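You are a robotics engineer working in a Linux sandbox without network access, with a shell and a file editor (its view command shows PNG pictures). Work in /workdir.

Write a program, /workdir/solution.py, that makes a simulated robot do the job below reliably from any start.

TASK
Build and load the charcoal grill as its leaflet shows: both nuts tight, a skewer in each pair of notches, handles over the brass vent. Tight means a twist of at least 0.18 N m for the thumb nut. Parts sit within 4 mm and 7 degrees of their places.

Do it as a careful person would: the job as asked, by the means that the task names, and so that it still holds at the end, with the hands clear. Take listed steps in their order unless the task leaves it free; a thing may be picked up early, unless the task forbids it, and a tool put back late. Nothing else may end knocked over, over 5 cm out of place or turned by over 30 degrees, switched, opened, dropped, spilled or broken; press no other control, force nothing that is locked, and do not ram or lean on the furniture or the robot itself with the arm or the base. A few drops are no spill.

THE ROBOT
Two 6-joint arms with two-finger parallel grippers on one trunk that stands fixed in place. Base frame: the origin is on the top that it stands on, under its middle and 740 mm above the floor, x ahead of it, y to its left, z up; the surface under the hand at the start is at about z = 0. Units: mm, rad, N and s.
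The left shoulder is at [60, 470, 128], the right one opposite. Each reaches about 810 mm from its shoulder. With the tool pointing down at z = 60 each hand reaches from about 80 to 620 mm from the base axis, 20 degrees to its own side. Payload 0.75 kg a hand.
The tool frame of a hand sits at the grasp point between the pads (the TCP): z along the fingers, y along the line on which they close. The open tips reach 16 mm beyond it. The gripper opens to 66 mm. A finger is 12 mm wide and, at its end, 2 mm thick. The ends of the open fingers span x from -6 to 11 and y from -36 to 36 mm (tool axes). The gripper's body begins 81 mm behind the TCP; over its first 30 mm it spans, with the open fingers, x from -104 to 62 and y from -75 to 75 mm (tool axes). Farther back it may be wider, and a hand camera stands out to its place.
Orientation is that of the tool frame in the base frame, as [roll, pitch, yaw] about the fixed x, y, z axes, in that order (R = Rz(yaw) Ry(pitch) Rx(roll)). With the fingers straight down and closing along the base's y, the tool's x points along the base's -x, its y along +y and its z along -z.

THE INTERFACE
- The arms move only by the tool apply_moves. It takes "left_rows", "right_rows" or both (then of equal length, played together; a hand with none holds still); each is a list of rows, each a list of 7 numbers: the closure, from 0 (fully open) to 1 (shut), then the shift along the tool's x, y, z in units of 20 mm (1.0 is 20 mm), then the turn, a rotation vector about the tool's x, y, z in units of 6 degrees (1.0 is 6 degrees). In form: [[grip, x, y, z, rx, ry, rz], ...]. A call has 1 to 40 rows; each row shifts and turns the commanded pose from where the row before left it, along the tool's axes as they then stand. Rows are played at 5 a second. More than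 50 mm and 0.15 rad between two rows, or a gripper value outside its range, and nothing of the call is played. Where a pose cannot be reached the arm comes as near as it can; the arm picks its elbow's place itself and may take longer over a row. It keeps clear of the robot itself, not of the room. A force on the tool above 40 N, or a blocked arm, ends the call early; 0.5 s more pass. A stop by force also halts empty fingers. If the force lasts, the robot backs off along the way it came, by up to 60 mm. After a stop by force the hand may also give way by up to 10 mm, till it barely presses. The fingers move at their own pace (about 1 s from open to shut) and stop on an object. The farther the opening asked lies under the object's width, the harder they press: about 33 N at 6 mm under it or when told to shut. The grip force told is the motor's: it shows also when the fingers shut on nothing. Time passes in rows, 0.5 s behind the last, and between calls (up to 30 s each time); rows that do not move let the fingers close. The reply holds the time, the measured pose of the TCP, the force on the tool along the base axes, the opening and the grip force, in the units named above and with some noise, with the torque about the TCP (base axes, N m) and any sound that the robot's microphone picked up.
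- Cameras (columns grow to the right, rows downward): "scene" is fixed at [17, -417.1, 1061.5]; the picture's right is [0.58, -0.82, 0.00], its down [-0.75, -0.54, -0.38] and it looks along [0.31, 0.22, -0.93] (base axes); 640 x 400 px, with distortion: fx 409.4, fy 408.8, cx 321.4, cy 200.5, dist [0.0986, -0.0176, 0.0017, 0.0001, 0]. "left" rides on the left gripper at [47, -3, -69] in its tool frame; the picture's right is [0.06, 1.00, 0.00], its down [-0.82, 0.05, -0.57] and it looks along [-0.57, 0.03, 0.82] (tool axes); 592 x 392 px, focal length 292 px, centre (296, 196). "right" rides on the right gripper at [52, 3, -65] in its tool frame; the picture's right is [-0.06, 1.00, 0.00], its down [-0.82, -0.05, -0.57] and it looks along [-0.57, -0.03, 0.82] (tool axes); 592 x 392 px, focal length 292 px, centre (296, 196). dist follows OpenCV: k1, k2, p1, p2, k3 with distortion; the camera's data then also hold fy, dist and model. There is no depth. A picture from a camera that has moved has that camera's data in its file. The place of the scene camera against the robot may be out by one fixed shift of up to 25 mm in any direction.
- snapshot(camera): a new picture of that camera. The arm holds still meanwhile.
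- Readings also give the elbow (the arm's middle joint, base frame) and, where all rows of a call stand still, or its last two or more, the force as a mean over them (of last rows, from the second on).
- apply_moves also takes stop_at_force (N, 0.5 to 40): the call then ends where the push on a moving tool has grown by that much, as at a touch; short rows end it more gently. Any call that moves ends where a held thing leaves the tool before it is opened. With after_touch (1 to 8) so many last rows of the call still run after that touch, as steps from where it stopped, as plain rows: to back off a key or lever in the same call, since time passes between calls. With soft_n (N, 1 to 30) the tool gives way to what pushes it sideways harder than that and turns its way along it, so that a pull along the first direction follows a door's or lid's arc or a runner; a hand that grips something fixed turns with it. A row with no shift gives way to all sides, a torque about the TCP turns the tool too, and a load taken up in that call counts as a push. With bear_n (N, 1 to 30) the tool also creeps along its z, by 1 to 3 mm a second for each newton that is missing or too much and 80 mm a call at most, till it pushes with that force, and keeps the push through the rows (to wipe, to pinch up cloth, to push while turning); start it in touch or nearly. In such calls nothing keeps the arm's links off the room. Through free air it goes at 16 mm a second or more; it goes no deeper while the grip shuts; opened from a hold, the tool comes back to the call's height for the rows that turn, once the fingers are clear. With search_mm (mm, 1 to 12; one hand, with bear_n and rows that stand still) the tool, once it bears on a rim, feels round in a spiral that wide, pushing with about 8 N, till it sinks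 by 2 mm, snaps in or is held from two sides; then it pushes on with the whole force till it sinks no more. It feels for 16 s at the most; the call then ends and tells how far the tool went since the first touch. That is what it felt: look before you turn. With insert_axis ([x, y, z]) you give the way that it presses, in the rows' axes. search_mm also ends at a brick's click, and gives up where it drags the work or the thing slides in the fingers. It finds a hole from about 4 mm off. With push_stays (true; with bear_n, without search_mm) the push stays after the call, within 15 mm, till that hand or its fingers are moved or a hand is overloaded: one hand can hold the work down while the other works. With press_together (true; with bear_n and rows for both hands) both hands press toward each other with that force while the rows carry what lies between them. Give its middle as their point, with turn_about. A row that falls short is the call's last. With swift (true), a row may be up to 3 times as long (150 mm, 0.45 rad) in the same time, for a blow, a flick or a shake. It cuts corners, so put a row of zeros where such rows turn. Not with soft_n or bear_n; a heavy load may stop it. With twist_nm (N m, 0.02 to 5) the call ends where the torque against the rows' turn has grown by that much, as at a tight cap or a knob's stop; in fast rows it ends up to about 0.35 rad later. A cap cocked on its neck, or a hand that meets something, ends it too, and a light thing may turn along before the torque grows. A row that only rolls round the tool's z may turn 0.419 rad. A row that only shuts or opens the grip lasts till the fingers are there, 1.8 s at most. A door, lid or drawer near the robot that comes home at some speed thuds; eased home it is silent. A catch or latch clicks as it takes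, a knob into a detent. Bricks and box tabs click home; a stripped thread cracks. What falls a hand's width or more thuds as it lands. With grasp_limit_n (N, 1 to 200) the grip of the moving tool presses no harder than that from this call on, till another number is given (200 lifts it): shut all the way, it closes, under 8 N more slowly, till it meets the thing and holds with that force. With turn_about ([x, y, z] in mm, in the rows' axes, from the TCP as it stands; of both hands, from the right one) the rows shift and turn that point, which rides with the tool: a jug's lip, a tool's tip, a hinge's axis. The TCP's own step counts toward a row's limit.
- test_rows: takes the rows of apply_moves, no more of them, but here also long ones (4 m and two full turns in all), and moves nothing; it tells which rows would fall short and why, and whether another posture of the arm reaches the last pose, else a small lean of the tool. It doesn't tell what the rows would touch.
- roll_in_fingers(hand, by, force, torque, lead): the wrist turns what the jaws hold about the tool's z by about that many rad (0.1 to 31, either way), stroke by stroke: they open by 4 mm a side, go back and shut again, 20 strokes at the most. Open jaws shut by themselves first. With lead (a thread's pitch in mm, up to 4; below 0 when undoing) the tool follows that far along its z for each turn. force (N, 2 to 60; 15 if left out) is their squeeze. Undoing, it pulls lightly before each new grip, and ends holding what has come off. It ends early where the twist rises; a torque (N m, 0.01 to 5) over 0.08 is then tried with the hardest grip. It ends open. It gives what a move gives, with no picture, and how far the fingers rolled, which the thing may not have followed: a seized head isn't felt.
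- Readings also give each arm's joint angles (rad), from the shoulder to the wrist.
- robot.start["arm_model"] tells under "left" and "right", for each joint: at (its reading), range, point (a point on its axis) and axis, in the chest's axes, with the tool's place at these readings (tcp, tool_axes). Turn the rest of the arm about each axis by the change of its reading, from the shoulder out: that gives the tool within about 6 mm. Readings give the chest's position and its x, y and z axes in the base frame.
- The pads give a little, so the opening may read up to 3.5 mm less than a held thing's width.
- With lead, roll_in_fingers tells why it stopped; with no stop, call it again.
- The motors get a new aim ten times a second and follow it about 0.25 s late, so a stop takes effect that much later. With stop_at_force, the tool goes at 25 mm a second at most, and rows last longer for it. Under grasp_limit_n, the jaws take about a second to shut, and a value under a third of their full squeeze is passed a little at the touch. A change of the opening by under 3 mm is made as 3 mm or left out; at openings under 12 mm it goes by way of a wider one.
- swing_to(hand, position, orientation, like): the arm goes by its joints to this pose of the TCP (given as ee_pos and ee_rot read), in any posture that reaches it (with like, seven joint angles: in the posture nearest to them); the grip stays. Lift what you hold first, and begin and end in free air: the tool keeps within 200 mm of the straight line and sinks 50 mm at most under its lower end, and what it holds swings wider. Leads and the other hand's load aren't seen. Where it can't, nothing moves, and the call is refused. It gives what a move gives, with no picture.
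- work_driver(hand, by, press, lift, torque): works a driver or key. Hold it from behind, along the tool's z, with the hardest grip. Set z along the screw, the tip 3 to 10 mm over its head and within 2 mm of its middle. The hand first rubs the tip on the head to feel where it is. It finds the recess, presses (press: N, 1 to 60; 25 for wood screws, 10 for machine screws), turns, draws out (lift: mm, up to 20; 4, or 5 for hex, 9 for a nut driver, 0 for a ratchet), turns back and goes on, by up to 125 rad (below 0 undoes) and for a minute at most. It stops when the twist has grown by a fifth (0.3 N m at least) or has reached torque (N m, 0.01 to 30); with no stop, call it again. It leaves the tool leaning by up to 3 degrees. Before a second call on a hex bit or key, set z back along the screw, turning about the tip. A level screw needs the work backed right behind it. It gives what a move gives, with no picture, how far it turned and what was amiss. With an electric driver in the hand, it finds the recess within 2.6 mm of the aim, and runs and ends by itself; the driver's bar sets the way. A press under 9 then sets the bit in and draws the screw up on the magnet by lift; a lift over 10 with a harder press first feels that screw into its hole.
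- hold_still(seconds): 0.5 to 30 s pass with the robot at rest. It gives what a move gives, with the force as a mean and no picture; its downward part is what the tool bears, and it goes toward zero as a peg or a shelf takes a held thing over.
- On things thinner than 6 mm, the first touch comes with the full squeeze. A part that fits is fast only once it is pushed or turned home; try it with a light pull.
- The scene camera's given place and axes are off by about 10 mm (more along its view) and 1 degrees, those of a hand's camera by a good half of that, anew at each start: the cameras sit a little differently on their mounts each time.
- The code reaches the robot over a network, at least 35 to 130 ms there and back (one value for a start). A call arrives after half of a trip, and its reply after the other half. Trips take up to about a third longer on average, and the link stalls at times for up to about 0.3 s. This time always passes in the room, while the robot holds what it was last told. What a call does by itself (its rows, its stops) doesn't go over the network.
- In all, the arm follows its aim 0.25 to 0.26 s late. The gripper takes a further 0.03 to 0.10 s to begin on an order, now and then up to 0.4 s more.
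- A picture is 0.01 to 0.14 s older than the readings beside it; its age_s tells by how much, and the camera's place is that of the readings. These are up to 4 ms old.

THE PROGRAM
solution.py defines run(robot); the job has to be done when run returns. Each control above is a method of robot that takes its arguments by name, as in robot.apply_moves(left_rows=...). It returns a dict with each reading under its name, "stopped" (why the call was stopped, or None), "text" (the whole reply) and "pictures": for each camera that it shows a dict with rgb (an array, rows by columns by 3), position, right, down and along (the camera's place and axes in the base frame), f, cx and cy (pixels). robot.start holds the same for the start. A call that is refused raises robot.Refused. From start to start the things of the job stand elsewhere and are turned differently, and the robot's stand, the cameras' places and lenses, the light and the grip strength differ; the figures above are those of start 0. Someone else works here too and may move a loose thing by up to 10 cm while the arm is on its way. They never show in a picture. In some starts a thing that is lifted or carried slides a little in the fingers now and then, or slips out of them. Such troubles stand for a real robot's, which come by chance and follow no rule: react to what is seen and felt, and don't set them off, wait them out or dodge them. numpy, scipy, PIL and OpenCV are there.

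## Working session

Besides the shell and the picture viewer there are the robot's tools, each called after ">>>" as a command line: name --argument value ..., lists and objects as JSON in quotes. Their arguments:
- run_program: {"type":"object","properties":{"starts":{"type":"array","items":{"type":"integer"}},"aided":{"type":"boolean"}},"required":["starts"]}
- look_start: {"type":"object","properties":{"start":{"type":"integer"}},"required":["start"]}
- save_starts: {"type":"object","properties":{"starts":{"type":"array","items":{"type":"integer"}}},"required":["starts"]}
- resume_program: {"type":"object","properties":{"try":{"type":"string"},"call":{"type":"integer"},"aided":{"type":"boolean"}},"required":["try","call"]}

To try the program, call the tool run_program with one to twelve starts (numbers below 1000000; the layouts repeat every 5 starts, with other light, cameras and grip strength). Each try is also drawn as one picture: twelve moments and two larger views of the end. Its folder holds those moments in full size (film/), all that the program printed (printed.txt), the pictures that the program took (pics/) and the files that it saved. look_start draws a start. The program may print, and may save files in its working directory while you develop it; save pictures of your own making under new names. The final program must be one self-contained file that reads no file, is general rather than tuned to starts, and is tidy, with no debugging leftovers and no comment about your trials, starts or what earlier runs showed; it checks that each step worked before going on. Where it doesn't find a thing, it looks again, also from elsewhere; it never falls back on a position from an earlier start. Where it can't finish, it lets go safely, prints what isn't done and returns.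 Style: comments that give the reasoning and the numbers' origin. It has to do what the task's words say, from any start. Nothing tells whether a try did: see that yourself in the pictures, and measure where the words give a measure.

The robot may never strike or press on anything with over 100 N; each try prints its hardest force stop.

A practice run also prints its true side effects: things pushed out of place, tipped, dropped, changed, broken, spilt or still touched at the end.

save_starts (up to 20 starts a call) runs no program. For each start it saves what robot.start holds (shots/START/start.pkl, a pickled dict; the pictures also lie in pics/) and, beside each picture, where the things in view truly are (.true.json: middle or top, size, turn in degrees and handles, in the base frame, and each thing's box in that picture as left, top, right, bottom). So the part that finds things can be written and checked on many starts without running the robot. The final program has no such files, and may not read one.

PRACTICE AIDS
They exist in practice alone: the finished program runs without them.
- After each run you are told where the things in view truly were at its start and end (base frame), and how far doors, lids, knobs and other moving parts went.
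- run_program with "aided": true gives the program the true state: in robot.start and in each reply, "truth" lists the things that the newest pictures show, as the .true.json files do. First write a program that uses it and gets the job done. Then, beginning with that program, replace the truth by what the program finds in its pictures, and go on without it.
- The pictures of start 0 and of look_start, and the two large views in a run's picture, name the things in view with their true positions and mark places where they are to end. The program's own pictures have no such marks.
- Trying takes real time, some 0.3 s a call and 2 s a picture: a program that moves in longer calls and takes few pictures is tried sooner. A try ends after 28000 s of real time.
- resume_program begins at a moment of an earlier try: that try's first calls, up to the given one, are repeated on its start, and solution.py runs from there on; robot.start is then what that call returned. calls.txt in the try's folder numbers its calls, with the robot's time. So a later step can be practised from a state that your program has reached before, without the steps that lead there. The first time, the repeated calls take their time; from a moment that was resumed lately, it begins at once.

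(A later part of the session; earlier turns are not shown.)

```bash
cd /workdir && cat src/80_job.py; cat dev/devrun.py; cat dev/build.py; cat dev/ed.py
```

```text
# ---------------------------------------------------------------- the job

# The leaflet's steps: each part and its place in the case's frame, whose -y side has the vent.
STEPS = ([("long brick", flat(54.3 * a, 53.3 * b, FLOOR)) for b in (1, -1) for a in (1, -1)]
         + [("short brick", flat(98 * a, 0, FLOOR, np.pi / 2)) for a in (1, -1)]
         + [("grate", flat(0, 0, HEARTH))]
         + [("log", flat(x, 0, HEARTH + 8, np.pi / 2)) for x in (55, -55, 0)]
         + [("clamp", flat((STUD_X - 15.5) * a, 0, CLAMP_TOP - 15, a * np.pi / 2)) for a in (1, -1)]
         + [("nut", flat(STUD_X * a, 0, CLAMP_TOP + THREAD)) for a in (1, -1)]
         + [("rest", flat(0, PIN_Y * b, CLAMP_TOP)) for b in (1, -1)]
         + [("skewer", flat(x, 0, CLAMP_TOP + 3, np.pi / 2)) for x in NOTCHES])

# How a part goes in: the turns in which it looks alike, the height over its seat from which it
# is led with care, the height down to which it feels its way, how far the aim goes on past the
# seat, how far above the seat the part may stop, and the opening that lets it go.
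Fitting = collections.namedtuple("Fitting", "turns entry feel_to press slack opening")
FITTINGS = {
    "long brick": Fitting((0, 180), HEARTH + 4 - FLOOR, None, 1.5, 4, 28),
    "short brick": Fitting((0, 180), HEARTH + 4 - FLOOR, None, 1.5, 4, 28),
    "grate": Fitting((0, 180), 54, None, 1.5, 4, 48),
    "log": Fitting((0, 180), 46, None, -3, 7, 35),  # let go a little early, with the fingers above the ribs
    "clamp": Fitting((0,), 13.5, 5, 1.5, 4, 65),  # it meets its stud 12.7 mm above its seat
    "nut": Fitting(range(0, 360, 30), 4, None, 1.5, 2, 36),
    "rest": Fitting((0, 180), 13, 5, 1.5, 4, 24),  # it meets the clamps' pins 12 mm above its seat
    "skewer": Fitting((0,), 9, None, 0.5, 4, 18),
}

# Where a part is tried when it catches: a sunflower spiral with about 1.2 mm between neighbours,
# since a clamp has 1 mm of play on its stud.
TRIALS = [(0, 0)] + [0.65 * np.sqrt(k + 1) * turn(z=2.4 * k)[:2, 0] for k in range(1, 20)]

Track = collections.namedtuple("Track", "over near lead_in seat finish")


def tracks(kind, place):
    """For each way round that the part may lie, its poses on the way in, in the case's frame."""
    a, b = np.sign(place[:2, 3])
    found = []
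    for angle in FITTINGS[kind].turns:
        seat = place @ turn(z=angle * DEG)
        entry = shift(z=FITTINGS[kind].entry) @ seat
        near, rise, lead_in = shift(z=10) @ entry, shift(z=17), [shift(z=2.5) @ entry]
        if kind == "long brick":
            # It comes down over the hearth and goes sideways to the wall, past its neighbour.
            near, rise = shift(-4 * a, -22 * b) @ entry, shift(z=60)
            lead_in = [shift(x * a, y * b) @ entry for x, y in ((2.5, -22), (2.5, -8), (0.5, 1))]
        elif kind == "short brick":
            # It comes down askew; turning square then pushes the long bricks out to the walls.
            near, rise = shift(x=-40 * a) @ entry @ turn(z=40 * DEG), shift(z=60)
            lead_in = [shift(x=-40 * a) @ entry, entry]
        elif kind == "clamp":
            rise = shift(-45 * a, 0, 19)  # from there the camera sees the stud beside it
        # A nut is turned by a sixth of a turn, bearing down, so that it bites before it is let go.
        finish = [seat @ flat(0, 0, -2.5, -by) for by in np.linspace(0.1, 1, 7) if kind == "nut"]
        found.append(Track(rise @ near, near, lead_in, seat, finish))
    return found


class Job(Bench):
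    """Builds and loads the grill."""

    def __init__(self, robot):
        super().__init__(robot)
        self.case = None
        self.placed = None  # the part that is in its place but not yet found good

    def find_case(self, views):
        """Takes the case as the frame of the work, turned so that the brass vent is on its -y side."""
        self.case = case = next(b for b in self.loose if b.kind == "case")
        self.loose.remove(case)
        self.built.append(case)
        plate = np.array([(x, -66.5, z) for x in range(-36, 37, 6) for z in (26, 47)])
        for _ in range(4):
            if tints(colours(views, self.scene, case, plate))["brass"].sum() > 8:
                return
            case.T = case.T @ turn(z=np.pi)
            if len(colours(views, self.scene, case, plate)) < 20:
                views = views + self.look_at(self.right, carry(case.T, plate.mean(0)), -case.T[:3, 1])
        raise Trouble("the vent was not seen")

    def grill(self):
        """Case, bricks and clamps as one body, and the rest of the scene."""
        firm = [b for b in self.built if b.kind in ("case", "long brick", "short brick", "clamp")]
        grill = Body("case", self.case.T)
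        grill.shape = Shape([carry(inv(grill.T) @ b.T, solid) for b in firm for solid in b.shape.solids], 4)
        return grill, [b for b in self.scene if b not in firm]

    def grill_has_moved(self, view, place):
        grill, others = self.grill()
        share = refit([view], others, grill, RESTING)
        dbg(' sight', between(self.case.T @ place, grill.T @ place) * [1, 1, 1, 57, 57, 57], support([view], others, grill))
        return (len(view.visible(grill, others)) > 40
                and (share < 0.45 or norm(((grill.T - self.case.T) @ place)[:2, 3]) > 2.5))

    def look_at_grill(self):
        return [view for side in (1, -1)
                for view in self.look_at(self.right, carry(self.case.T, (0, 0, 80)), side * self.case.T[:3, 0])]

    def locate_grill(self, views):
        """Measures the grill anew from two sides: it stands loose and may have been nudged or moved."""
        grill, others = self.grill()
        guesses = []
        for _ in range(3):
            views, grill.T = views + self.look_at_grill(), self.case.T
            share = refit(views, others, grill, RESTING, guesses)
            dbg(' grill', between(self.case.T, grill.T) * [1, 1, 1, 57, 57, 57], share)
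            if share > 0.5:
                change = between(self.case.T, grill.T)
                if norm(change[:2]) + STUD_X * abs(change[5]) < 1.5:
                    change *= 0.4  # so small a change is mostly noise
                move = self.case.T @ step(change) @ inv(self.case.T)
                for body in self.built + [self.placed] * bool(self.placed):
                    body.T = move @ body.T
                return views
            area = np.repeat(self.case.T[:2, 3], 2) + (-270, 270, -270, 270)
            guesses = [T @ turn(z=np.pi * (T[:3, 0] @ self.case.T[:3, 0] < 0))
                       for _, T in Survey(views, [], area).candidates("case", grill.shape, np.eye(4), 4)]
        raise Trouble("the grill is not to be seen")

    def room_to_build(self, body, track, grip):
        """The right arm's least leeway on the track with this grip; far below 0 if the hand would touch something."""
        arm, fitting = self.right, FITTINGS[body.kind]
        poses = [track.near, *track.lead_in, shift(z=max(0, -fitting.press)) @ track.seat]
        leeway = min(arm.leeway(arm.joints_for(self.case.T @ T @ grip)) for T in poses + track.finish[::3])
        free = leeway > -8 and self.fits(arm, body, self.case.T @ poses[-1], grip, fitting.opening - 4, -1)
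        return leeway if free else leeway - 100

    def grips_for(self, body, place):
        """The best grips with which the right hand can build the part in."""
        found, ways_in = [], tracks(body.kind, place)
        for grip in grips(body.kind):
            if grip.awkwardness > min([FAIR] + [best.awkwardness + 1.7 for best in found[:1]]):
                break
            if any(self.room_to_build(body, track, grip.T) > 2 for track in ways_in):
                found.append(grip)
        return found

    def fetch(self, kind, place):
        """Gets a part of this kind into the right hand, if need be by way of a better spot."""
        if kind in self.missing:
            self.search(kind)
        # One that lies on the grill goes first, then the one nearest to the right arm.
        for body in sorted((b for b in self.loose if b.kind == kind),
                           key=lambda b: (b.T[2, 3] < FLOOR - 4, norm(b.T[:2, 3] - (60, -300)))):
            wanted = self.grips_for(body, place)
            for _ in range(3):
                grip = next(self.ways_to_take(self.right, body, body.T, wanted), None)
                if grip:
                    return self.take(self.right, body, grip)
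                plan = self.plan_regrip(body, wanted)
                if not plan:
                    break
                arm, grip, spot = plan
                self.take(arm, body, grip)
                self.put_down(arm, spot)
        raise Trouble(f"no hand gets a grip on the {kind}")

    def put_in(self, place):
        """Leads the part in the right hand into its place and lets go."""
        arm, body = self.right, self.right.held
        fitting, correction = FITTINGS[body.kind], np.eye(4)

        def tool_for(T):
            return self.case.T @ correction @ T @ inv(arm.hold)

        track = max(tracks(body.kind, place), key=lambda t: (min(8, self.room_to_build(body, t, inv(arm.hold))),
                                                             -abs(arm.joints_for(tool_for(t.seat))[5])))
        self.travel(arm, self.raised(arm, tool_for(track.over), 0))
        if self.grill_has_moved(self.measure_hold(arm), place):
            self.locate_grill([])
            self.travel(arm, self.raised(arm, tool_for(track.over), 0))
        if body.kind == "clamp":
            # Seen from nearly the same posture, the stud shares the arm's remaining error.
            case = Body("case", self.case.T)
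            fit([arm.look()], [b for b in self.scene if b is not self.case], {case: np.r_[2, 2, FIXED[2:]]}, slack=FIXED)
            correction = inv(self.case.T) @ case.T
            dbg(' stud', correction[:3, 3] @ place[:3, :3])
        arm.glide(tool_for(track.near), learn=True)
        self.measure_hold(arm)
        for T in track.lead_in:
            if "brick" in body.kind:
                arm.glide(tool_for(T), pace=6)
            else:
                arm.settle(tool_for(T))
        goal = self.case.T @ correction @ track.seat
        dbg(' led in', between(goal, body.T))
        self.lower_into(arm, goal, fitting)
        self.placed = body
        if track.finish:
            arm.glide(*map(tool_for, track.finish))
        self.let_go(arm, fitting.opening)
        body.T = goal

    def lower_into(self, arm, goal, fitting):
        """Lowers the held part into its seat; where it catches, lifts it and tries a little aside."""
        above = fitting.entry
        for x, y in TRIALS:
            spot = goal @ shift(x, y)
            if x or y:
                free = shift(z=min(above + 1, fitting.entry) + 2.5) @ spot @ inv(arm.hold)
                arm.glide(shift(z=6) @ arm.tool, shift(z=10) @ free)
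                arm.settle(free)
            if fitting.feel_to is None or arm.feel_down(arm.held.T[2, 3] - goal[2, 3] - fitting.feel_to):
                self.lower(arm, spot, fitting.press)
            above = arm.held.T[2, 3] - goal[2, 3]
            dbg(' lowered', round(x, 1), round(y, 1), above, between(goal, arm.held.T), arm.opening)
            if above < fitting.slack:
                # The hand is down, but the part may have stayed behind, sliding in the fingers.
                self.measure_hold(arm)
                off = between(goal, arm.held.T)
                if off[2] < max(fitting.slack, 4) and norm(off[3:5]) < 8 * DEG:
                    return
        raise Trouble(f"the {arm.held.kind} does not go in")

    def misfit(self, body, place):
        """How far a part has come to rest off its place, in multiples of the 4 mm and 7 degrees allowed."""
        views, spread = [self.right.look()], np.repeat((3, 0.1), 3)
        for _ in range(2):
            views = self.locate_grill(views)
            goal = min((self.case.T @ place @ turn(z=t * DEG) for t in FITTINGS[body.kind].turns),
                       key=lambda T: norm(between(T, body.T)[3:]))
            middle = shift(*body.shape.centre)
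            guesses = beside(goal, 6)
            if body.kind == "skewer":
                guesses = [goal @ middle @ turn(x=a * DEG) @ inv(middle) for a in (30, -30, 56, -56, 80, -80)]
            share = refit(views, self.scene, body, spread, guesses)
            off = between(goal @ middle, body.T @ middle)
            dbg(' placed', body.kind, off * [1, 1, 1, 57, 57, 57], share)
            dbgv(views[-3:], self.things, 'placed')
            if body.kind == "skewer":
                off[3] = 0
            misfit = max(norm(off[:3]) / 4, norm(off[3:]) / (7 * DEG)) if share > 0.5 else np.inf
            if misfit < 0.8:
                break
        return misfit, goal

    def install(self, kind, place):
        """Does one step of the leaflet and checks it."""
        if not self.placed:
            self.fetch(kind, place)
            self.put_in(place)
        body = self.placed
        if kind == "nut":
            misfit, goal = 0 if self.tighten(self.right, body) else np.inf, body.T
        else:
            misfit, goal = self.misfit(body, place)
        self.placed = None
        if misfit == np.inf:
            self.lose(body)
        if misfit > 2 or misfit > 1 and any(self.ways_to_take(self.right, body, body.T, self.grips_for(body, place))):
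            raise Trouble(f"the {kind} does not sit in its place")
        if misfit > 1:
            print(f"A {kind} sits a little off its place, where the fingers can't get at it.")
        body.T = goal
        self.loose.remove(body)
        self.built.append(body)

    def tighten(self, arm, nut):
        """Screws a started nut down till it lies on its clamp and has twice borne the full twist.

        Returns False if the nut is not on its stud.
        """
        borne, spread = 0, np.array([2, 2, 3, 1e-3, 1e-3, 1e-3])
        for _ in range(12):
            views = [arm.look()]
            if refit(views, self.scene, nut, spread) < 0.5:
                nut.T = self.case.T @ shift(np.sign((inv(self.case.T) @ nut.T)[0, 3]) * STUD_X, 0, nut.T[2, 3])
                views = self.locate_grill(views)
                if refit(views, self.scene, nut, spread) < 0.5:
                    return False
            height = nut.T[2, 3] - CLAMP_TOP
            dbg(' nut', (inv(self.case.T) @ nut.T)[:3, 3], height, borne, support(views, self.scene, nut))
            dbgv(views[0], self.things, 'nut')
            if borne > 1 and height < THREAD / 2:
                self.locate_grill(views)
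                return True
            # The wrist's axis goes through the nut, as upright as the elbow's room allows.
            upright = shift(*nut.T[:3, 3] + (0, 0, 2)) @ DOWN @ shift(z=-16)
            T = self.raised(arm, upright @ turn(z=-arm.joints_for(upright)[5]), 0)
            arm.set_fingers(40)
            self.travel(arm, self.raised(arm, T, 20))
            arm.settle(T)
            if borne or self.run_down(arm, nut):
                arm.spin(-1)
                borne = borne + 1 if arm.twist() else 0
            arm.glide(self.raised(arm, arm.tool @ turn(z=-arm.q[5] / 2), 25))
        raise Trouble("a nut does not get tight")

    @staticmethod
    def run_down(arm, nut):
        """Turns the nut by up to three full strokes of the wrist; True if it begins to resist."""
        start = arm.tool
        for _ in range(3):
            arm.spin(-2.7)
            arm.set_fingers(0)
            resists = arm.spin(2.7, PITCH, twist_nm=0.12)
            dbg('  stroke', arm.q[5], arm.opening, (arm.tool - nut.T)[:3, 3], bool(resists))
            nut.T = shift(z=-PITCH * (arm.q[5] + 2.7) / (2 * np.pi)) @ nut.T
            arm.set_fingers(40)
            # A hand that has crept off the stud's axis would drag the loose case along.
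            if resists or norm((arm.tool - start)[:2, 3]) > 2:
                break
        return bool(resists)

    # ---- coping with trouble

    def recover(self):
        """Gets both hands empty and clear, and finds again what has fallen."""
        for arm in (self.right, self.left):
            arm.wait(1)
            body = arm.held
            if body and not arm.lost_hold and body is not self.placed:
                self.lift_clear(arm)
                self.put_aside(arm)
                continue
            arm.held = None
            arm.set_fingers(min(arm.opening + 12, 66) if arm.closure == 1 else arm.opening)
            self.lift_clear(arm)
            if body and body is not self.placed:
                self.lose(body)

    def attempt(self, action, *arguments):
        """Tries an action till it works, recovering after each trouble; False if it never does."""
        for tried in range(8):
            try:
                if tried:
                    self.recover()
                action(*arguments)
                return True
            except (Trouble, self.right.robot.Refused) as trouble:
                dbg('TROUBLE', trouble, self)
                print(f"Trouble: {trouble}.")
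        return False

    def begin(self):
        self.find_case(self.survey())

    def withdraw(self):
        self.recover()
        self.park(self.right)
        self.park(self.left)


def run(robot):
    job, steps = Job(robot), list(STEPS)
    if job.attempt(job.begin):
        while steps and job.attempt(job.install, *steps[0]):
            steps.pop(0)
    job.attempt(job.withdraw)
    print("Not done: " + ", ".join(kind for kind, _ in steps) if steps else "The grill is built and loaded.")
"""Development harness: logs, draws and saves the state before each step."""
import sys; sys.path.insert(0,'/workdir/dev')
from h import *
import traceback,copy
import patch
class Tap:
    def __init__(s,robot): s.r=robot;s.start=robot.start;s.Refused=robot.Refused;s.n=0;s.t=0;s.seen=set();s.last=None;s.job=None;s.truth=[];s.told=[]
    def watch(s,o):
        s.truth=[t for t in o.get('truth') or [] if t['name'] in NAMES]
        pickle.dump((s.n,o.get('truth')),open('truth.pkl','ab'))
        if s.job is None or not s.job.built: return
        for t in s.truth:
            c=np.array(t['centre']);k=NAMES[t['name']]
            d=min([norm(carry(b.T,b.shape.centre)-c) for b in s.job.things if b.kind==k],default=999)
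            if d>9 and all(norm(c-p)>4 for p in s.told): s.told.append(c);sol.dbg('TRUTH differs',k,c,'yaw',t['yaw'],'tilt',t.get('tilt'),round(d))
    def __getattr__(s,n):
        f=getattr(s.r,n)
        def g(**kw):
            s.n+=1;o=f(**kw);s.t=o.get('time_s',s.t);s.last=o if n!='snapshot' else s.last
            ex=[l for l in o['text'].split('\n') if not l.startswith(('left','right','chest','time')) and n!='snapshot' and not(l in s.seen and 'so far' in l)]
            s.seen|=set(ex)
            if ex: sol.dbg('!!',n,ex)
            if n=='snapshot' and 'truth' in o: s.watch(o)
            return o
        return g
def setup(robot):
    np.set_printoptions(precision=1,legacy='1.25')
    robot=Tap(robot);f=open('dbg.txt','w');os.makedirs('v',exist_ok=True)
    def dbg(*a):
        if str(a[0])=='LAG': pickle.dump(a[1:],open('lag.pkl','ab'))
        else: print(f'{robot.n}',*a,file=f,flush=True)
    sol.dbg=dbg
    def dbgv(vs,things,tag0):
      for k,v in enumerate(vs if isinstance(vs,list) else [vs]):
        tag=tag0+(str(k) if isinstance(vs,list) else '')
        cv2.imwrite(f'v/{robot.n:04d}_{tag}.jpg',draw(v,things,1.25)[...,::-1],[cv2.IMWRITE_JPEG_QUALITY,80])
        pickle.dump(dict(T=v.T,q=v.q,err=v.calibration.errors,B=[(b.kind,b.T) for b in things],n=robot.n),open(f'v/{robot.n:04d}_{tag}.pkl','wb'))
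    sol.dbgv=dbgv
    return robot
def dump(job,robot,k):
    for a in (job.left,job.right): a.robot=None
    pickle.dump((job,k,robot.n),open(f'state{k}.pkl','wb'))
    for a in (job.left,job.right): a.robot=robot
def restore(robot):
    run,k=open('/workdir/dev/resume.txt').read().split()
    job,k,robot.n=pickle.load(open(f'/workdir/runs/{run}/state{k}.pkl','rb'))
    for a in (job.left,job.right): a.robot=robot
    for a in (job.left,job.right): a.__dict__.setdefault('at_ease',False)
    job.__dict__.setdefault('placed',None)
    for b in job.things: b.shape=SHAPES[b.kind]
    return job,int(str(k).split('_')[0])
def run(robot):
    robot=setup(robot);t0=time.time();cur=[0];log=sol.dbg
    def dbg(*a):
        if str(a[0])=='TROUBLE':
            log(*a[:2]);robot.snapshot(camera='scene');dump(a[2],robot,f'{cur[0]}_{robot.n}')
        else: log(*a)
    sol.dbg=dbg
    try:
        if hasattr(patch,'fresh'): return patch.fresh(Job(robot),robot)
        if robot.start.get('time_s',1)>0:
            job,k0=restore(robot);robot.job=job
            if hasattr(patch,'main'): return patch.main(job,robot)
            if '_' in open('/workdir/dev/resume.txt').read().split()[1]: job.attempt(job.recover)
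        else: job=Job(robot);k0=0;assert job.attempt(job.begin)
        robot.job=job
        for k,(kind,place) in list(enumerate(STEPS))[k0:getattr(patch,'LAST',20)]:
            cur[0]=k;dump(job,robot,k);sol.dbg('== STEP',k,kind,'t',robot.t,'real',round(time.time()-t0),'cpu',round(time.process_time()))
            if not job.attempt(job.install,kind,place): sol.dbg('GAVE UP',k);break
        job.attempt(job.withdraw);robot.snapshot(camera='scene');dump(job,robot,20);sol.dbg('== END t',robot.t,'real',round(time.time()-t0))
    except Exception: sol.dbg(traceback.format_exc())
import glob,os,re
def build(out='/workdir/dev/sol.py'):
    s=''.join(open(f).read() for f in sorted(glob.glob('/workdir/src/[0-9]*.py')))
    if out.endswith('sol.py'): s+='\n\ndef dbg(*a): print(*a)\ndef dbgv(*a): pass\n'
    else: s=re.sub(r'^ *dbgv?\(.*\n','',s,flags=re.M)
    if not os.path.exists(out) or open(out).read()!=s: open(out,'w').write(s)
if __name__=='__main__':
    import sys; build(*sys.argv[1:])
def sub(f,a,b,n=1):
    f='/workdir/'+f;s=open(f).read(); assert s.count(a)>=1,(f,a); open(f,'w').write(s.replace(a,b,n))
def cut(f,a,b,new):
    """replace from the start of a up to (not including) b; b None = end"""
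    f='/workdir/'+f;s=open(f).read();i=s.index(a);j=len(s) if b is None else s.index(b,i);open(f,'w').write(s[:i]+new+s[j:])
```

```bash
cd /workdir && ls runs | tail -12; cat dev/log.sh dev/st.sh dev/gl.sh dev/peck.sh; for s in 25 31 33 34; do echo == $s; grep -n -E "TROUBLE|TRUTH|END|GAVE" runs/043_start$s/dbg.txt | cut -c1-200; done
```

```text
038_start26
039_start26
040_start26
041_start26
042_start26
043_start25
043_start29
043_start31
043_start32
043_start33
043_start34
044_start32
#!/bin/bash
# usage: log.sh run [from] [to]  (no glide lines)
grep -v -e glide -e '^  *[~^]' -e '^    [a-z]' /workdir/runs/$1/dbg.txt | awk -v a=${2:-0} -v b=${3:-99999} '($1+0>=a && $1+0<=b) || $1+0==0' | sed -e 's/  */ /g' -e 's/\([0-9]\.[0-9][0-9]\)[0-9]*/\1/g' | cut -c1-${W:-200}
#!/bin/bash
# st.sh run step [lines]
W=${W:-130} /workdir/dev/log.sh $1 | awk -v k=$2 '/== STEP/{p=($4==k)} p' | grep -v ' feel ' | sed 's/ -*0\. -*0\. -*0\. *\]/]/' | head -${3:-60}
#!/bin/bash
awk -v a=$2 -v b=$3 '$1+0>=a && $1+0<=b' /workdir/runs/$1/dbg.txt | sed -e 's/  */ /g' -e 's/\([0-9]\.[0-9][0-9]\)[0-9]*/\1/g' -e 's/\. / /g' -e 's/\.\]/]/g' -e 's/-0 /0 /g' | grep -v ' feel' | cut -c1-${W:-110}
W=100 dev/log.sh $1 | sed 's/ -*0\. -*0\. -*0\. \]/]/' | awk '/ feel /{s=s" "$NF;next} /lowered/{print $0,"|",s;s="";next} /OFF|RESULT|Error|go in/'
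== 25
134:223 TROUBLE a long brick slipped out of the fingers
135:224 TRUTH differs long brick [156.   0.  39.] yaw 0.0 tilt 0 72
268:402 TROUBLE the fingers missed the log
269:403 TRUTH differs log [384. -33.  13.] yaw -1.0 tilt 0 59
276:421 TROUBLE a log was not where it had been
344:508 TROUBLE a log slipped out of the fingers
345:509 TRUTH differs log [496. -56.  13.] yaw -8.0 tilt 60 91
578:869 TROUBLE the right arm can't reach there
709:1026 TROUBLE a skewer slipped out of the fingers
753:1098 == END t 2105.3 real 2433
== 31
102:184 TRUTH differs short brick [437. 221.  39.] yaw -21.0 tilt 0 279
106:190 TROUBLE a short brick was not where it had been
116:208 TRUTH differs long brick [205.   8. 130.] yaw 30.0 tilt 3 10
277:411 TRUTH differs log [504. -94.  13.] yaw 5.0 tilt 0 97
281:417 TROUBLE a log was not where it had been
291:433 TROUBLE the fingers missed the log
292:434 TRUTH differs log [517. -91.  13.] yaw 8.0 tilt 0 13
299:453 TROUBLE a log was not where it had been
683:995 == END t 1796.7 real 2094
== 33
62:159 TRUTH differs clamp [457. 278.  14.] yaw -108.0 tilt 0 10
225:369 TRUTH differs grate [ 534. -452.   94.] yaw -97.0 tilt 0 46
227:369 TROUBLE the grate does not lie right in the fingers
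230:375 TRUTH differs grate [140.  54.  94.] yaw -179.0 tilt 1 59
236:385 TRUTH differs grate [142.  53.   9.] yaw -179.0 tilt 0 59
241:395 TROUBLE a grate was not where it had been
392:586 TRUTH differs clamp [458. 279. 101.] yaw -108.0 tilt 0 11
670:993 == END t 1902.4 real 2244
== 34
21:135 TRUTH differs clamp [306. 261.  14.] yaw -108.0 tilt 0 219
537:908 TROUBLE the fingers missed the rest
538:909 TRUTH differs rest [ 368. -139.   10.] yaw -89.0 tilt 0 55
545:927 TROUBLE a rest was not where it had been
765:1183 == END t 2353.8 real 2825
```

```bash
cd /workdir && cat dev/h.py; cat dev/show.py dev/tr.py; nproc; free -g; du -sh runs
```

```text
import os;os.environ['OMP_NUM_THREADS']=os.environ['OPENBLAS_NUM_THREADS']='1'
import sys,pickle,json,time; sys.path.insert(0,'/workdir/dev')
import build;build.build()
import sol
from sol import *
cv2.setNumThreads(1)
np.set_printoptions(precision=2,suppress=True,linewidth=200)
def reading(o,h): return pose(o[h+'_ee_pos'],Rotation.from_euler('xyz',o[h+'_ee_rot']).as_matrix())
def load(run):
    log=pickle.load(open(f'/workdir/runs/{run}/log.pkl','rb'));s=log[0][2];out=[]
    C={h:Calibration(shift(60,470 if h=='left' else -470,128),inv(reading(s,h))@View.stated_pose(s['pictures'][h])) for h in('right','left')}
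    for i,(n,kw,o) in enumerate(log):
        if 'left_ee_pos' in o: last=o
        if n=='snapshot' and kw['camera']!='scene':
            h=kw['camera'];p=o['pictures'][h];p['rgb']=cv2.imread(f'/workdir/runs/{run}/'+p['rgb'])[...,::-1].copy()
            v=View(p,C[h]);v.h=h;v.i=i;v.opening=last[h+'_opening'];out.append(v)
    return out,C,log
NAMES={'grill case':'case','long firebrick':'long brick','short firebrick':'short brick','fire grate':'grate','charcoal log':'log','brick clamp':'clamp','skewer rest':'rest','tuna skewer':'skewer'}
def tobody(t):
    k=NAMES[t['name']];T=flat(*t['centre'][:2],t['foot_top_z'][0],(t['yaw']+(90 if k in('log','clamp','skewer') else 0))*DEG)
    return Body(k,T@shift(15) if k=='skewer' else T)
def truth(st):
    D={}
    for s in range(st%5,20,5):
        for c in('scene','left','right'):
            for t in json.load(open(f'/workdir/shots/{s}/pics/000_{c}.true.json'))['things']:
                if t['name'] in NAMES: D[(t['name'],*t['centre'])]=t
    B=[]
    for b in map(tobody,D.values()):
        if all(norm(b.T[:3,3]-o.T[:3,3])>10 for o in B):B.append(b)
    return B
def gam(rgb,g=1.3): return np.clip((rgb/255.)**(1/g)*255,0,255).astype(np.uint8)
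def draw(v,scene,scale=1.5,g=1.3,only=None):
    im=gam(v.rgb,g);im[(v.mask>0)&(cv2.erode(v.mask,np.ones((3,3)))==0)]=(0,255,255)
    im=cv2.resize(im,None,fx=scale,fy=scale,interpolation=cv2.INTER_CUBIC)
    for b in only or scene:
        i=v.visible(b,scene)
        for u in (v.project(carry(b.T,b.shape.points[i]))+.5)*scale-.5: cv2.circle(im,(int(u[0]*16),int(u[1]*16)),10,(255,0,255),-1,cv2.LINE_AA,4)
    return im
def save(im,f='/workdir/v/a.png'): cv2.imwrite(f,np.ascontiguousarray(im[...,::-1]))
def tile(ims,c=2):
    h=max(i.shape[0] for i in ims);w=max(i.shape[1] for i in ims)
    W=np.zeros((h*((len(ims)+c-1)//c),w*c,3),np.uint8)
    for k,i in enumerate(ims): W[k//c*h:k//c*h+i.shape[0],k%c*w:k%c*w+i.shape[1]]=i
    return W
def st6(d): return np.r_[d[:3],np.degrees(d[3:])]
def survey(st):
    vs,C,log=load(f'009_start{st}');V=[];D=pickle.load(open(f'/workdir/dev/cal{st}.pkl','rb'))
    for h,n in(('right',28),('left',26)):
        C[h].errors=D['err'][h];V+=[v for v in vs if v.h==h][:n]
    for v in V: v.T=v.calibration.camera(v.q);v.mask=v.silhouette(finger_solids(66),v.calibration.tool(v.q),4)
    return V,C,[Body(*b) for b in D['B']]
def ortho(V,P):
    A=[]
    for v in V:
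        uv=v.project(P).astype(np.float32);im=cv2.remap(v.rgb,uv,None,cv2.INTER_LINEAR).astype(np.float16);im[~v.clear(uv)]=np.nan;A.append(im)
    return A
def ticks(im,a0,b1,s,t=50):
    im=np.ascontiguousarray(im)
    for x in np.arange(np.ceil(a0/t)*t,a0+im.shape[1]/s,t):
        cv2.putText(im,str(int(x)),(int((x-a0)*s)-8,12),0,.35,(255,255,0))
        for y in np.arange(np.floor(b1/t)*t,b1-im.shape[0]/s,-t): cv2.circle(im,(int((x-a0)*s),int((b1-y)*s)),1,(255,0,255),-1);cv2.putText(im,str(int(y)),(0,int((b1-y)*s)+4),0,.35,(255,255,0))
    return im
def runviews(run,state=0,n=None):
    import glob
    job=pickle.load(open(f'/workdir/runs/{run}/state{state}.pkl','rb'))[0];V=[]
    for f in sorted(glob.glob(f'/workdir/runs/{run}/pics/*.png')):
        i,h=os.path.basename(f)[:-4].split('_')[:2]
        if h=='scene' or int(i)==0 or (n and not n(int(i))): continue
        p=json.load(open(f[:-3]+'json'));p['rgb']=cv2.imread(f)[...,::-1].copy()
        v=View(p,getattr(job,h).calibration);v.h=h;v.i=int(i);v.mask=v.silhouette(finger_solids(66),v.calibration.tool(v.q),4);V.append(v)
    return job,V
def dbgview(run,tag,opening=66,side='right'):
    """The view and bodies saved by dbgv."""
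    import glob
    D=pickle.load(open(sorted(glob.glob(f'/workdir/runs/{run}/v/*{tag}*.pkl'))[0],'rb'))
    job=pickle.load(open(sorted(glob.glob(f'/workdir/runs/{run}/state*.pkl'))[0],'rb'))[0];best=[]
    for f in glob.glob(f'/workdir/runs/{run}/pics/*.png'):
        h=os.path.basename(f)[:-4].split('_')[1]
        if h=='scene': continue
        p=json.load(open(f[:-3]+'json'));c=getattr(job,h).calibration
        best.append((norm(c.read_joints(View.stated_pose(p)@inv(c.mount))-D['q']),f,p,c))
    _,f,p,c=min(best,key=lambda b:b[0]);p['rgb']=cv2.imread(f)[...,::-1].copy()
    v=View(p,c);v.mask=v.silhouette(finger_solids(opening),c.tool(v.q),4)
    return v,[Body(*b) for b in D['B']]
import sys,glob,cv2,numpy as np
run=sys.argv[1];ims=[]
for t in sys.argv[2:]:
    r=run
    if ':' in t: r,t=t.split(':')
    ims.append(cv2.imread(sorted(glob.glob(f'/workdir/runs/{r}/v/*{t}*.jpg'))[0]))
c=2 if len(ims)>1 else 1;h,w=ims[0].shape[:2]
W=np.zeros((h*((len(ims)+c-1)//c),w*c,3),np.uint8)
for k,i in enumerate(ims): W[k//c*h:k//c*h+h,k%c*w:k%c*w+w]=i
cv2.imwrite('/workdir/v/a.png',W)
import pickle,sys,numpy as np
def read(run):
    f=open(f'/workdir/runs/{run}/truth.pkl','rb');L=[]
    while True:
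        try: L.append(pickle.load(f))
        except EOFError: return L
if __name__=='__main__':
    a,b=int(sys.argv[2]),int(sys.argv[3]);seen=[]
    for n,T in read(sys.argv[1]):
        for t in T or []:
            if len(sys.argv)>4 and sys.argv[4] not in t['name']: continue
            key=np.r_[t['centre'],t.get('tilt') or 0]
            if all(k!=t['name'] or np.abs(key-p).max()>2 for k,p in seen):
                seen.append((t['name'],key))
                if a<=n<=b: print(n,t['name'],t['centre'],t['yaw'],t.get('tilt'))
2
               total        used        free      shared  buff/cache   available
Mem:               3           0           3           0           0           3
Swap:              0           0           0
1.8G	runs
```

```bash
cd /workdir && dev/gl.sh 043_start25 385 425; python dev/tr.py 043_start25 380 430 log; echo; dev/gl.sh 043_start31 405 455;python dev/tr.py 043_start31 400 460 log; echo;  dev/gl.sh 043_start34 895 912
```

```text
386 glide [1.6 1.4 1.8] [-0.2 -0.1 0 ] [ 2 -2 9 -0.5 -3.5 1.9] [ 0 -1 -1 0 1 -0]
392 grill [-0.2 0.2 0 0 0 -0.1] 0.85
392 placed grate [-1.1 0.2 -2 -0.1 -0.2 -0.3] 0.89
392 == STEP 7 log t 754.3 real 825 cpu 65
392 grip right 40 [0 0] [0 0 8]
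396 check log [-0.4 0 0 0 0 0 ] [('rest', 0.78, 150.0), ('rest', 0.88, 87.0), ('log', 0.88, 91.0), ('log', 0.7
397 glide [ 0.8 -1.1 2.9] [ 0.4 -0.4 0.3] [ 2.1 11.2 -9.6 1.1 7.9 -4.3] [0 1 1 0 -1 -1]
398 glide [ 0.7 -0.1 2.6] [0 -0.2 -0.2] [ 2.2 3.4 3 -2.7 -3.6 6.6] [0 1 1 0 -1 0]
399 glide [1.3 0.5 2.7] [ 0.2 -0.4 0 ] [ 2.1 4.4 1.8 -2.1 0.9 3.7] [ 1 1 1 -1 -1 1]
400 glide [0.4 0.2 1.3] [0 -0.2 0.1] [ 1.3 2.3 0.6 -2.7 -0.3 0.1] [0 1 1 0 -1 0]
401 gripped log 0.0
402 TROUBLE the fingers missed the log
403 TRUTH differs log [384 -33 13] yaw -1.0 tilt 0 59
406 glide [ 1.1 0.4 -0.6] [0 0.1 0 ] [ 1 -5.1 6.6 0.3 -2.4 1 ] [ 0 -1 -1 0 1 -0]
408 grip right 40 [0 0] [0 0 8]
412 check log [0 0 0 0 0 0] [('rest', 0.78, 151.0), ('rest', 0.87, 90.0), ('log', 0.07, 91.0), ('log', 0.75, 5
421 searching ['log'] [386.9 -92 0 ]
421 log [(0.86, 0.67), (0.17, 0.42), (0.22, 0.41), (0.12, 0.16), (0.16, 0.12)]
421 refound log [389.1 -36 -0.1] 88.43
421 TROUBLE a log was not where it had been
403 charcoal log [384.0, -33.0, 13.0] -1.0 0

408 check log [0 0 0 0 0 0] [('rest', 0.54, 112.0), ('rest', 0.83, 230.0), ('log', 0.65, 58.0), ('log', 0.79, 
411 TRUTH differs log [504 -94 13] yaw 5.0 tilt 0 97
417 searching ['log'] [504.1 -97.2 0 ]
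417 log [(0.95, 0.59), (0.36, 0.41), (0.37, 0.38), (0.22, 0.21)]
417 refound log [503.9 -97.5 0.9] 94.48
417 TROUBLE a log was not where it had been
422 grip right 50 [0 0] [0 0 8]
426 check log [ 0.1 -1.6 0 0 0 0.1] [('rest', 0.94, 113.0), ('rest', 0.8, 265.0), ('log', 0.86, 91.0), ('log',
427 glide [0.1 0.7 1.8] [ 0.1 0 0 ] [-1.2 -1.2 8.4 0.9 -5.2 -0.6] [-1 1 -1 -1 1 -1]
428 glide [-0.7 -0.1 -3.7] [-0.1 0.2 0 ] [-1.3 -2.7 -7 2 6.1 -0.9] [-1 1 1 0 -1 -0]
429 glide [-0.7 -0.2 -2.4] [-0.1 0.2 0 ] [-1.3 -0.3 -7.4 2.5 4.9 -1 ] [0 1 1 0 -1 0]
430 glide [0.1 0.5 2.6] [ 0.2 0 0 ] [-1 2.6 3.7 1.5 -3.5 -0.5] [0 1 1 0 -1 0]
431 glide [0.3 1.4 2.6] [ 0.2 -0.2 0 ] [-1.1 -0.5 9.7 -1 -4.7 -0.4] [0 1 1 0 -1 0]
432 !! apply_moves ['stopped in row 3 (right hand): the held thing left the tool; the commanded pose is now th
432 gripped log 0.0
433 TROUBLE the fingers missed the log
434 TRUTH differs log [517 -91 13] yaw 8.0 tilt 0 13
437 glide [ 0.9 1.4 14 ] [ 1.2 -1 0 ] [ 0.5 20.1 6.6 -4.2 0.6 1.7] [ 0 -1 1 0 -1 0]
439 grip right 50 [0 0] [0 0 8]
444 check log [0 0 0 0 0 0] [('rest', 0.96, 128.0), ('rest', 0.77, 128.0), ('log', 0.0, 0.0), ('log', 0.0, 91.
453 searching ['log'] [505.5 -97.3 0.9]
453 log [(0.87, 0.46), (0.41, 0.34), (0.32, 0.3), (0.28, 0.19), (0.34, 0.13)]
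453 refound log [516.6 -94.5 1 ] 97.23
453 TROUBLE a log was not where it had been
434 charcoal log [517.0, -91.0, 13.0] 8.0 0

897 grill [-0.5 0.2 0 0 0 -0.1] 0.66
897 == STEP 14 rest t 1876.4 real 2163 cpu 115
897 grip right 22 [0 0] [-38 0 2]
901 check rest [-0.1 0 0 0 0 0 ] [('rest', 0.8, 259.0), ('rest', 0.69, 169.0)]
902 glide [-1.2 -0.3 1 ] [ 0.2 -0.2 0 ] [-1.3 7.6 -9.4 0.2 6.2 -0.8] [ 0 1 1 1 -1 -0]
903 glide [-0.8 -0.2 3 ] [ 0.1 0 -0.1] [-1.6 7.6 -2.5 1.8 -3.5 -0.6] [-1 1 1 0 -1 -0]
904 glide [0.8 0.1 2.6] [-0.1 -0.1 -0.2] [ 2.2 1.3 7.4 -2.8 -9.8 7.4] [0 1 1 0 -1 0]
905 glide [ 0.2 -0.5 2.3] [-0.1 0 -0.5] [ 1.7 3 3.1 -1.9 -7.7 11.4] [0 1 1 0 -1 0]
906 glide [1.5 0.2 2.9] [ 0.1 -0.2 0 ] [ 2.2 2.8 5.7 -0.8 -4.8 2.5] [0 1 1 0 -1 0]
907 gripped rest 0.0
908 TROUBLE the fingers missed the rest
909 TRUTH differs rest [ 368 -139 10] yaw -89.0 tilt 0 55
912 glide [ 1.1 0.9 -0.1] [-0.1 0.2 -0.2] [-0.1 -7.7 12.3 0.9 -8.5 2.7] [ 0 -1 -1 0 1 -0]
```

```bash
cd /workdir && dev/gl.sh 043_start33 350 400; python dev/tr.py 043_start33 0 400 grate; ls runs/043_start33/v | sed -n '45,70p' | tr '\n' ' '; echo; dev/gl.sh 043_start25 850 880
```

```text
350 glide [ 0.7 -0.4 -0.4] [0.1 0.1 0.2] [ 1.7 -1.7 1.3 0.1 -2.1 -1.5] [ 1 1 1 -1 -1 1]
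351 glide [0.7 0.3 1.9] [ 0.2 0 0.3] [ 0 -1.3 8.8 2.9 -10.5 -5.3] [ 1 1 1 0 -1 0]
351 lowered 0 0 0.40 [ 0.8 -0.2 0.4 0 0 0 ] 17.3
352 hold short brick [ 0.3 -0.1 0.2 0.2 0.1 0.2] 0.94 17.3
354 glide [ 1 0.1 -0.1] [ 0.1 -0.1 0.4] [ 1.1 -1.7 2 2.2 -0.7 -6.3] [0 -1 -1 1 1 -1]
360 grill [-0.1 0 0 0 0 0 ] 0.88
360 placed short brick [ 0.1 0.7 -1.5 0.4 -0.1 0.2] 0.88
360 == STEP 6 grate t 730.1 real 823 cpu 70
360 grip right 52 [0 0] [ 0 0 10]
364 check grate [-0.1 0.8 0 0 0 0 ] [('nut', 0.86, 19.0), ('grate', 0.88, 827.0)]
365 glide [-0.1 0.1 1.5] [0.1 0.1 0.1] [ 0.3 3.9 -1.2 -1.5 -0.1 -0.2] [ 1 1 1 1 -1 -1]
366 glide [ 0.2 -0.6 -0.1] [0 0.2 0 ] [ 0.9 1 -2.1 1.1 3.7 0.2] [ 0 1 1 -1 -1 -0]
367 gripped grate 37.6
368 glide [-1.1 0.7 -4.8] [ 0.1 -0.6 0.1] [-0.3 -6.6 -5.6 -3.7 2.8 -0.9] [0 -1 -1 0 1 0]
369 TRUTH differs grate [ 534 -452 94] yaw -97.0 tilt 0 46
369 hold grate [ 0.1 -0.7 0.1 -0.5 0.6 0 ] 0.36 37.6
369 TROUBLE the grate does not lie right in the fingers
372 glide [-1.3 0 -3.3] [-0.1 -0.4 0 ] [-0.4 -2.9 -6.5 0.2 2.2 -1.1] [0 -1 -1 0 1 0]
372 spot [200 60] 0
375 TRUTH differs grate [140 54 94] yaw -179.0 tilt 1 59
375 hold grate [ 0 -0.4 -0.5 -0.9 1 0.2] 0.31 37.6
376 glide [ 0.5 -1.4 -3.2] [ 0.1 0.5 -0.2] [0 -5.1 -1.6 4.4 -1.6 2.7] [ 0 1 1 0 -1 -0]
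377 glide [ 0 -1.6 0.2] [ 0.1 0.5 -0.1] [-0.4 -0.5 1.8 3.3 -9.7 1.1] [ 0 1 1 1 -1 1]
379 glide [ 0.6 -0.1 1.5] [ 0.1 -0.2 0.4] [ 0.5 3.5 -1.5 1.5 1.2 -6.7] [0 -1 -1 0 1 -0]
381 grip right 52 [0 0] [ 0 0 10]
385 TRUTH differs grate [142 53 9] yaw -179.0 tilt 0 59
385 check grate [0 0 0 0 0 0] [('grate', 0.23, 829.0)]
395 searching ['grate'] [200.4 58 0 ]
395 grate [(0.89, 0.47), (0.51, 0.38), (0.33, 0.38), (0.32, 0.31)]
395 refound grate [145.2 48.3 -2.5] 0.40
395 TROUBLE a grate was not where it had been
400 grip right 52 [0 0] [ 0 0 10]
5 fire grate [533.0, -399.0, 9.0] -97.0 0
369 fire grate [534.0, -452.0, 94.0] -97.0 0
375 fire grate [140.0, 54.0, 94.0] -179.0 1
385 fire grate [142.0, 53.0, 9.0] -179.0 0
0196_check.jpg 0196_check.pkl 0201_hold.jpg 0201_hold.pkl 0204_hold.jpg 0204_hold.pkl 0206_hold.jpg 0206_hold.pkl 0213_hold.jpg 0213_hold.pkl 0221_placed0.jpg 0221_placed0.pkl 0221_placed1.jpg 0221_placed1.pkl 0221_placed2.jpg 0221_placed2.pkl 0226_check.jpg 0226_check.pkl 0231_hold.jpg 0231_hold.pkl 0234_hold.jpg 0234_hold.pkl 0243_check.jpg 0243_check.pkl 0248_hold.jpg 0248_hold.pkl 
850 nut [-125.4 -0.4 97.6] 0.29 2 (0.89, 85)
856 grill [ 0.3 -0.1 0 0 0 0.1] 0.82
856 == STEP 14 rest t 1670.6 real 1945 cpu 98
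856 grip right 22 [-15 17] [-76 0 7]
860 check rest [-0.3 -0.3 0 0 0 0 ] [('rest', 0.65, 99.0), ('rest', 0.8, 232.0)]
861 glide [-0.3 -0.4 0.5] [0.1 0.1 0.2] [-0.6 2.5 -1 2.7 -0.5 -5.1] [-1 1 1 1 -1 -1]
862 glide [-1.2 -0.3 -1.1] [-0.1 0.1 -0.3] [-0.8 -0.7 -3.8 0.4 1.9 6.5] [0 1 1 1 -1 -1]
863 glide [ 0.2 -0.3 -0.8] [ 0.1 0.2 0 ] [-1.1 -0.8 -1 3.6 3.8 -1.7] [0 1 1 1 -1 -1]
864 gripped rest 14.2
865 glide [ 0 -0.5 0.4] [-0.2 0.1 -0.1] [ 0.8 -1 2.6 1.4 -5 1.9] [ 0 -1 -1 -1 1 1]
866 hold rest [ 0.1 5.5 -2.9 -0.1 1.6 4.9] 0.66 13.3
866 spot [200 80] -30
869 hold rest [-0.3 0.9 -3.7 2.1 2.7 0.6] 0.63 13.1
869 TROUBLE the right arm can't reach there
872 glide [-1.4 0.4 -1.6] [0.5 0 0 ] [ -0.9 -10.2 15.4 -5.1 -11.9 1.3] [ 1 -1 1 -1 -1 1]
872 spot [140 0] 60
875 hold rest [-0.1 1 -0.8 2.8 0.2 0.1] 0.85 13.1
876 glide [ 1.3 -0.9 -0.7] [0.5 0.3 0.5] [ 1.2 -2.4 2.8 5.2 -9.5 -12.4] [0 1 1 -1 -1 1]
877 glide [0.6 0.6 1.6] [0.2 0 0.2] [-0.3 1.4 5.6 3.9 -9.4 -5.9] [ 1 1 1 -1 -1 -0]
879 glide [0 0.6 0.6] [0 0.1 0.1] [ 0.4 -1.8 4.9 -1.9 -4.5 1 ] [ 0 -1 -1 1 1 -1]
```

```bash
cd /workdir && for s in 29 32; do echo == $s; n=$(grep -n "STEP 0" runs/043_start$s/dbg.txt | cut -d: -f2 | cut -d' ' -f1); m=$(grep "led in" runs/043_start$s/dbg.txt | sed -n 2p | cut -d' ' -f1); l=$(grep "led in" runs/043_start$s/dbg.txt | sed -n 1p | cut -d' ' -f1);  dev/gl.sh 043_start$s $((l-8)) $((l+14)); echo ...; dev/gl.sh 043_start$s $((m-8)) $((m+3)); done
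```

```text
== 29
109 hold long brick [ 1.3 0 -0.4 0.1 0.9 0 ] 1.0 17.3
112 hold long brick [-0.9 0 -0.2 0.1 -0.6 0.1] 0.84 17.3
112 sight [-0.3 -0.3 0 0 0 0 ] (0.79, 187)
113 glide [ 1.3 -0.9 0.9] [-0.1 0.1 0.2] [ 4.6 -1.6 5.3 -0.5 -7.1 0.7] [ 1 1 1 -1 -1 1]
114 hold long brick [-0.5 0 0.7 0.1 -0.6 0 ] 1.0 17.3
115 glide [0.5 2.5 1.4] [-0.2 -0.6 -0.3] [ 1.1 -1.1 6.5 -9.3 1.2 9.6] [ 0 -1 1 -1 -1 -1]
116 glide [-3 3.4 0.4] [-0.2 -0.1 -0.3] [-10.4 -0.9 2.6 -4.5 -2 -4.2] [-1 1 -1 -1 1 -1]
117 glide [0.2 1.6 0.3] [-0.1 -0.1 -0.1] [-1.6 -3.5 5.7 -2.4 -2.1 0.3] [-1 1 -1 -1 1 -1]
117 led in [ 1.2 -0.8 28.3 0 0 0 ]
118 glide [-0.4 0.6 -1 ] [0.1 0.1 0.1] [-2.9 -2.2 -0.9 1.8 2.3 -5.1] [ 1 1 1 -1 -1 1]
119 glide [0 1.1 0 ] [0 0 0.1] [-1.8 -2 2.5 -0.8 0 -2.4] [-1 1 1 1 -1 -1]
120 glide [0.6 2 1 ] [ 0.1 -0.2 0 ] [-2.3 -1.7 5.9 -0.8 -0.1 -1.7] [-1 1 1 0 -1 -1]
120 lowered 0 0 -0.52 [ 2.3 -0.5 -0.5 0 0 0 ] 17.3
121 hold long brick [ 0.8 0 -0.5 0 0.3 0 ] 0.93 17.3
123 glide [1.1 1.8 0.6] [ 0 -0.2 0 ] [-0.5 -4.1 7.5 -1.5 -0.8 -0.6] [ 0 -1 -1 0 1 -0]
129 grill [-0.1 -0.1 0 0 0 -0.1] 0.67
129 placed long brick [ 2.4 0.3 -0.5 0 0.6 -0.1] 0.91
129 == STEP 1 long brick t 326.0 real 388 cpu 56
129 grip left 44 [0 0] [ 0 0 54]
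...
159 hold long brick [ 1.8 0 -1.1 0.1 -0.9 -0.1] 0.93 17.3
162 hold long brick [ 8.6 0 -5.6 0 1.5 0 ] 0.76 17.3
162 sight [ 0.7 -0.1 0 0 0 -0.1] (0.76, 152)
163 glide [ 0.8 -0.1 -0.1] [0 -0.1 0.1] [ 2 -0.7 0.7 -0.7 0.8 -0.3] [-1 -1 1 1 -1 -1]
164 TRUTH differs long brick [ 308 -124 83] yaw -98.0 tilt 0 11
164 hold long brick [-8.9 0.1 -1.5 -0.1 0.9 0.1] 0.94 17.3
165 glide [-0.8 -0.2 0.9] [0 0.2 0.2] [-1.6 1.1 1.4 0.9 -5.2 -4.7] [ 1 1 -1 1 1 1]
166 glide [-8.6 1.7 1 ] [-0.6 0.4 0.1] [-15.3 6.3 -6.1 -5.8 -10.2 -15.9] [-1 1 -1 1 1 -1]
167 glide [-15.1 6.1 0 ] [-1.1 0.5 0.2] [-29.9 3 -4.6 -12.6 -14.2 -30.6] [-1 1 -1 -1 -1 -1]
167 led in [ 3.7 16.3 28 0 0 0 ]
168 glide [-14.1 6.3 7.6] [-1 0.1 0.4] [-27.6 12.1 7.7 -14.1 -28.6 -30.2] [-1 1 1 -1 -1 -1]
168 lowered 0 0 23.62 [ 4 16.2 23.6 0 0 0 ] 17.3
169 glide [-12.6 7.1 -2 ] [-1.1 0.2 0.4] [-25.4 -3.2 -2.1 -15.4 -6.3 -29.5] [-1 -1 -1 -1 1 -1]
170 glide [-12.9 6.6 1.2] [-1 -0.1 0.5] [-25.1 4.9 -3.4 -15.9 -7.7 -30.5] [-1 1 1 -1 -1 -1]
== 32
145 hold long brick [-1.8 0.1 1.5 -0.1 1.9 -0.1] 0.91 17.4
148 hold long brick [ 0.3 -0.1 -0.3 0.3 -0.2 0 ] 0.91 17.3
148 sight [-0.1 0.1 0 0 0 0.1] (1.0, 140)
149 glide [ 0.7 -0.5 1.6] [-0.1 0 0.1] [ 3.3 0.7 4.8 -1.6 -7.1 2.4] [ 1 1 1 -1 -1 -0]
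150 hold long brick [-0.2 0.6 0.7 0.2 -0.4 0.1] 0.94 17.3
151 glide [1.8 0.9 0.8] [ 0.1 -0.1 0.2] [ 2.3 -3.5 7.1 -0.3 -1.6 -1.9] [-1 -1 1 -1 -1 0]
152 glide [-1.5 1.3 0.3] [-0.1 -0.1 0.1] [-3.9 1.3 -0.5 -3.2 0.1 -5.1] [-1 1 -1 0 1 -1]
153 glide [-0.3 0.3 0.4] [-0.1 0.1 0.3] [-0.7 -0.9 2.8 -1 -4.3 -5.4] [-1 1 -1 -1 1 -1]
153 led in [-0.3 -0.5 28.4 0 0 0 ]
154 glide [0.2 1.1 1.9] [ 0.1 -0.1 0.1] [-1.9 1.5 4.8 0.4 -3.3 -3.1] [ 1 1 1 0 -1 -1]
155 glide [0.2 1.6 1.1] [ 0 0 0.1] [-2.4 -1.9 6.5 -0.1 -3.7 -3.6] [-1 1 1 0 -1 -1]
156 glide [0.1 2.5 2.9] [ 0.2 -0.4 0 ] [-3.3 3.1 6.5 -2.2 -2.2 -2.2] [-1 1 1 0 -1 -1]
156 lowered 0 0 1.42 [ 3 0 1.4 0 0 0 ] 17.4
157 hold long brick [ 0.6 0 -0.9 0.1 0.7 0 ] 0.98 17.4
159 glide [ 0.5 -0.1 -0.5] [-0.1 0.2 0.1] [ 0.5 -3.7 3.2 1.4 -3.6 -1.5] [0 -1 -1 0 1 0]
165 grill [-0.1 -0.3 0 0 0 0 ] 0.81
165 placed long brick [ 3.7 -0.1 -1.5 -0.1 0.3 0.1] 0.98
...
198 hold long brick [ 1.8 -0.1 -0.7 0.1 -0.2 -0.1] 0.94 17.3
201 hold long brick [0.3 0.6 0.3 0.1 0 0.2] 0.93 17.3
201 sight [ 0.5 -0.3 0 0 0 0.1] (0.98, 146)
202 glide [0.2 0.5 0.7] [-0.1 0.2 0 ] [0 -3.6 8.1 -0.5 -8.1 -0.5] [ 0 1 1 0 -1 1]
203 hold long brick [-0.4 0.1 0 0.1 0.3 -0.2] 1.0 17.3
204 glide [ 1.1 -1.7 -0.4] [0 0.1 0.1] [ 3.3 1.4 -3.7 1.7 0.5 1.6] [ 1 1 -1 0 -1 1]
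205 glide [-9.3 0.5 -0.8] [-0.9 0.8 0.1] [-14.3 2.4 -6.6 -7.1 -15.3 -15.2] [-1 1 -1 1 1 -1]
206 glide [-15.9 4.4 -1.4] [-1.2 1 0.2] [-29.2 0.2 -5 -10.8 -20.5 -29.8] [-1 1 -1 -1 -1 -1]
206 led in [ 1.5 16.8 26.7 0 0 0 ]
207 glide [-14.9 4.6 9.6] [-0.7 0.3 0.4] [-28.6 17.1 6.1 -8.7 -33.3 -32.9] [-1 1 1 -1 -1 -1]
207 lowered 0 0 24.25 [ 2.3 16.2 24.3 0 0 0 ] 17.5
208 glide [-13.4 5.7 -4.4] [-1 0.5 0.4] [-26.4 -3.6 -9.4 -11.3 -2.3 -31.5] [-1 1 -1 -1 1 -1]
209 glide [-13.9 5.5 -0.7] [-0.9 0.3 0.5] [-26.8 3.1 -7.3 -11.3 -7.4 -32.3] [-1 1 1 -1 -1 -1]
```

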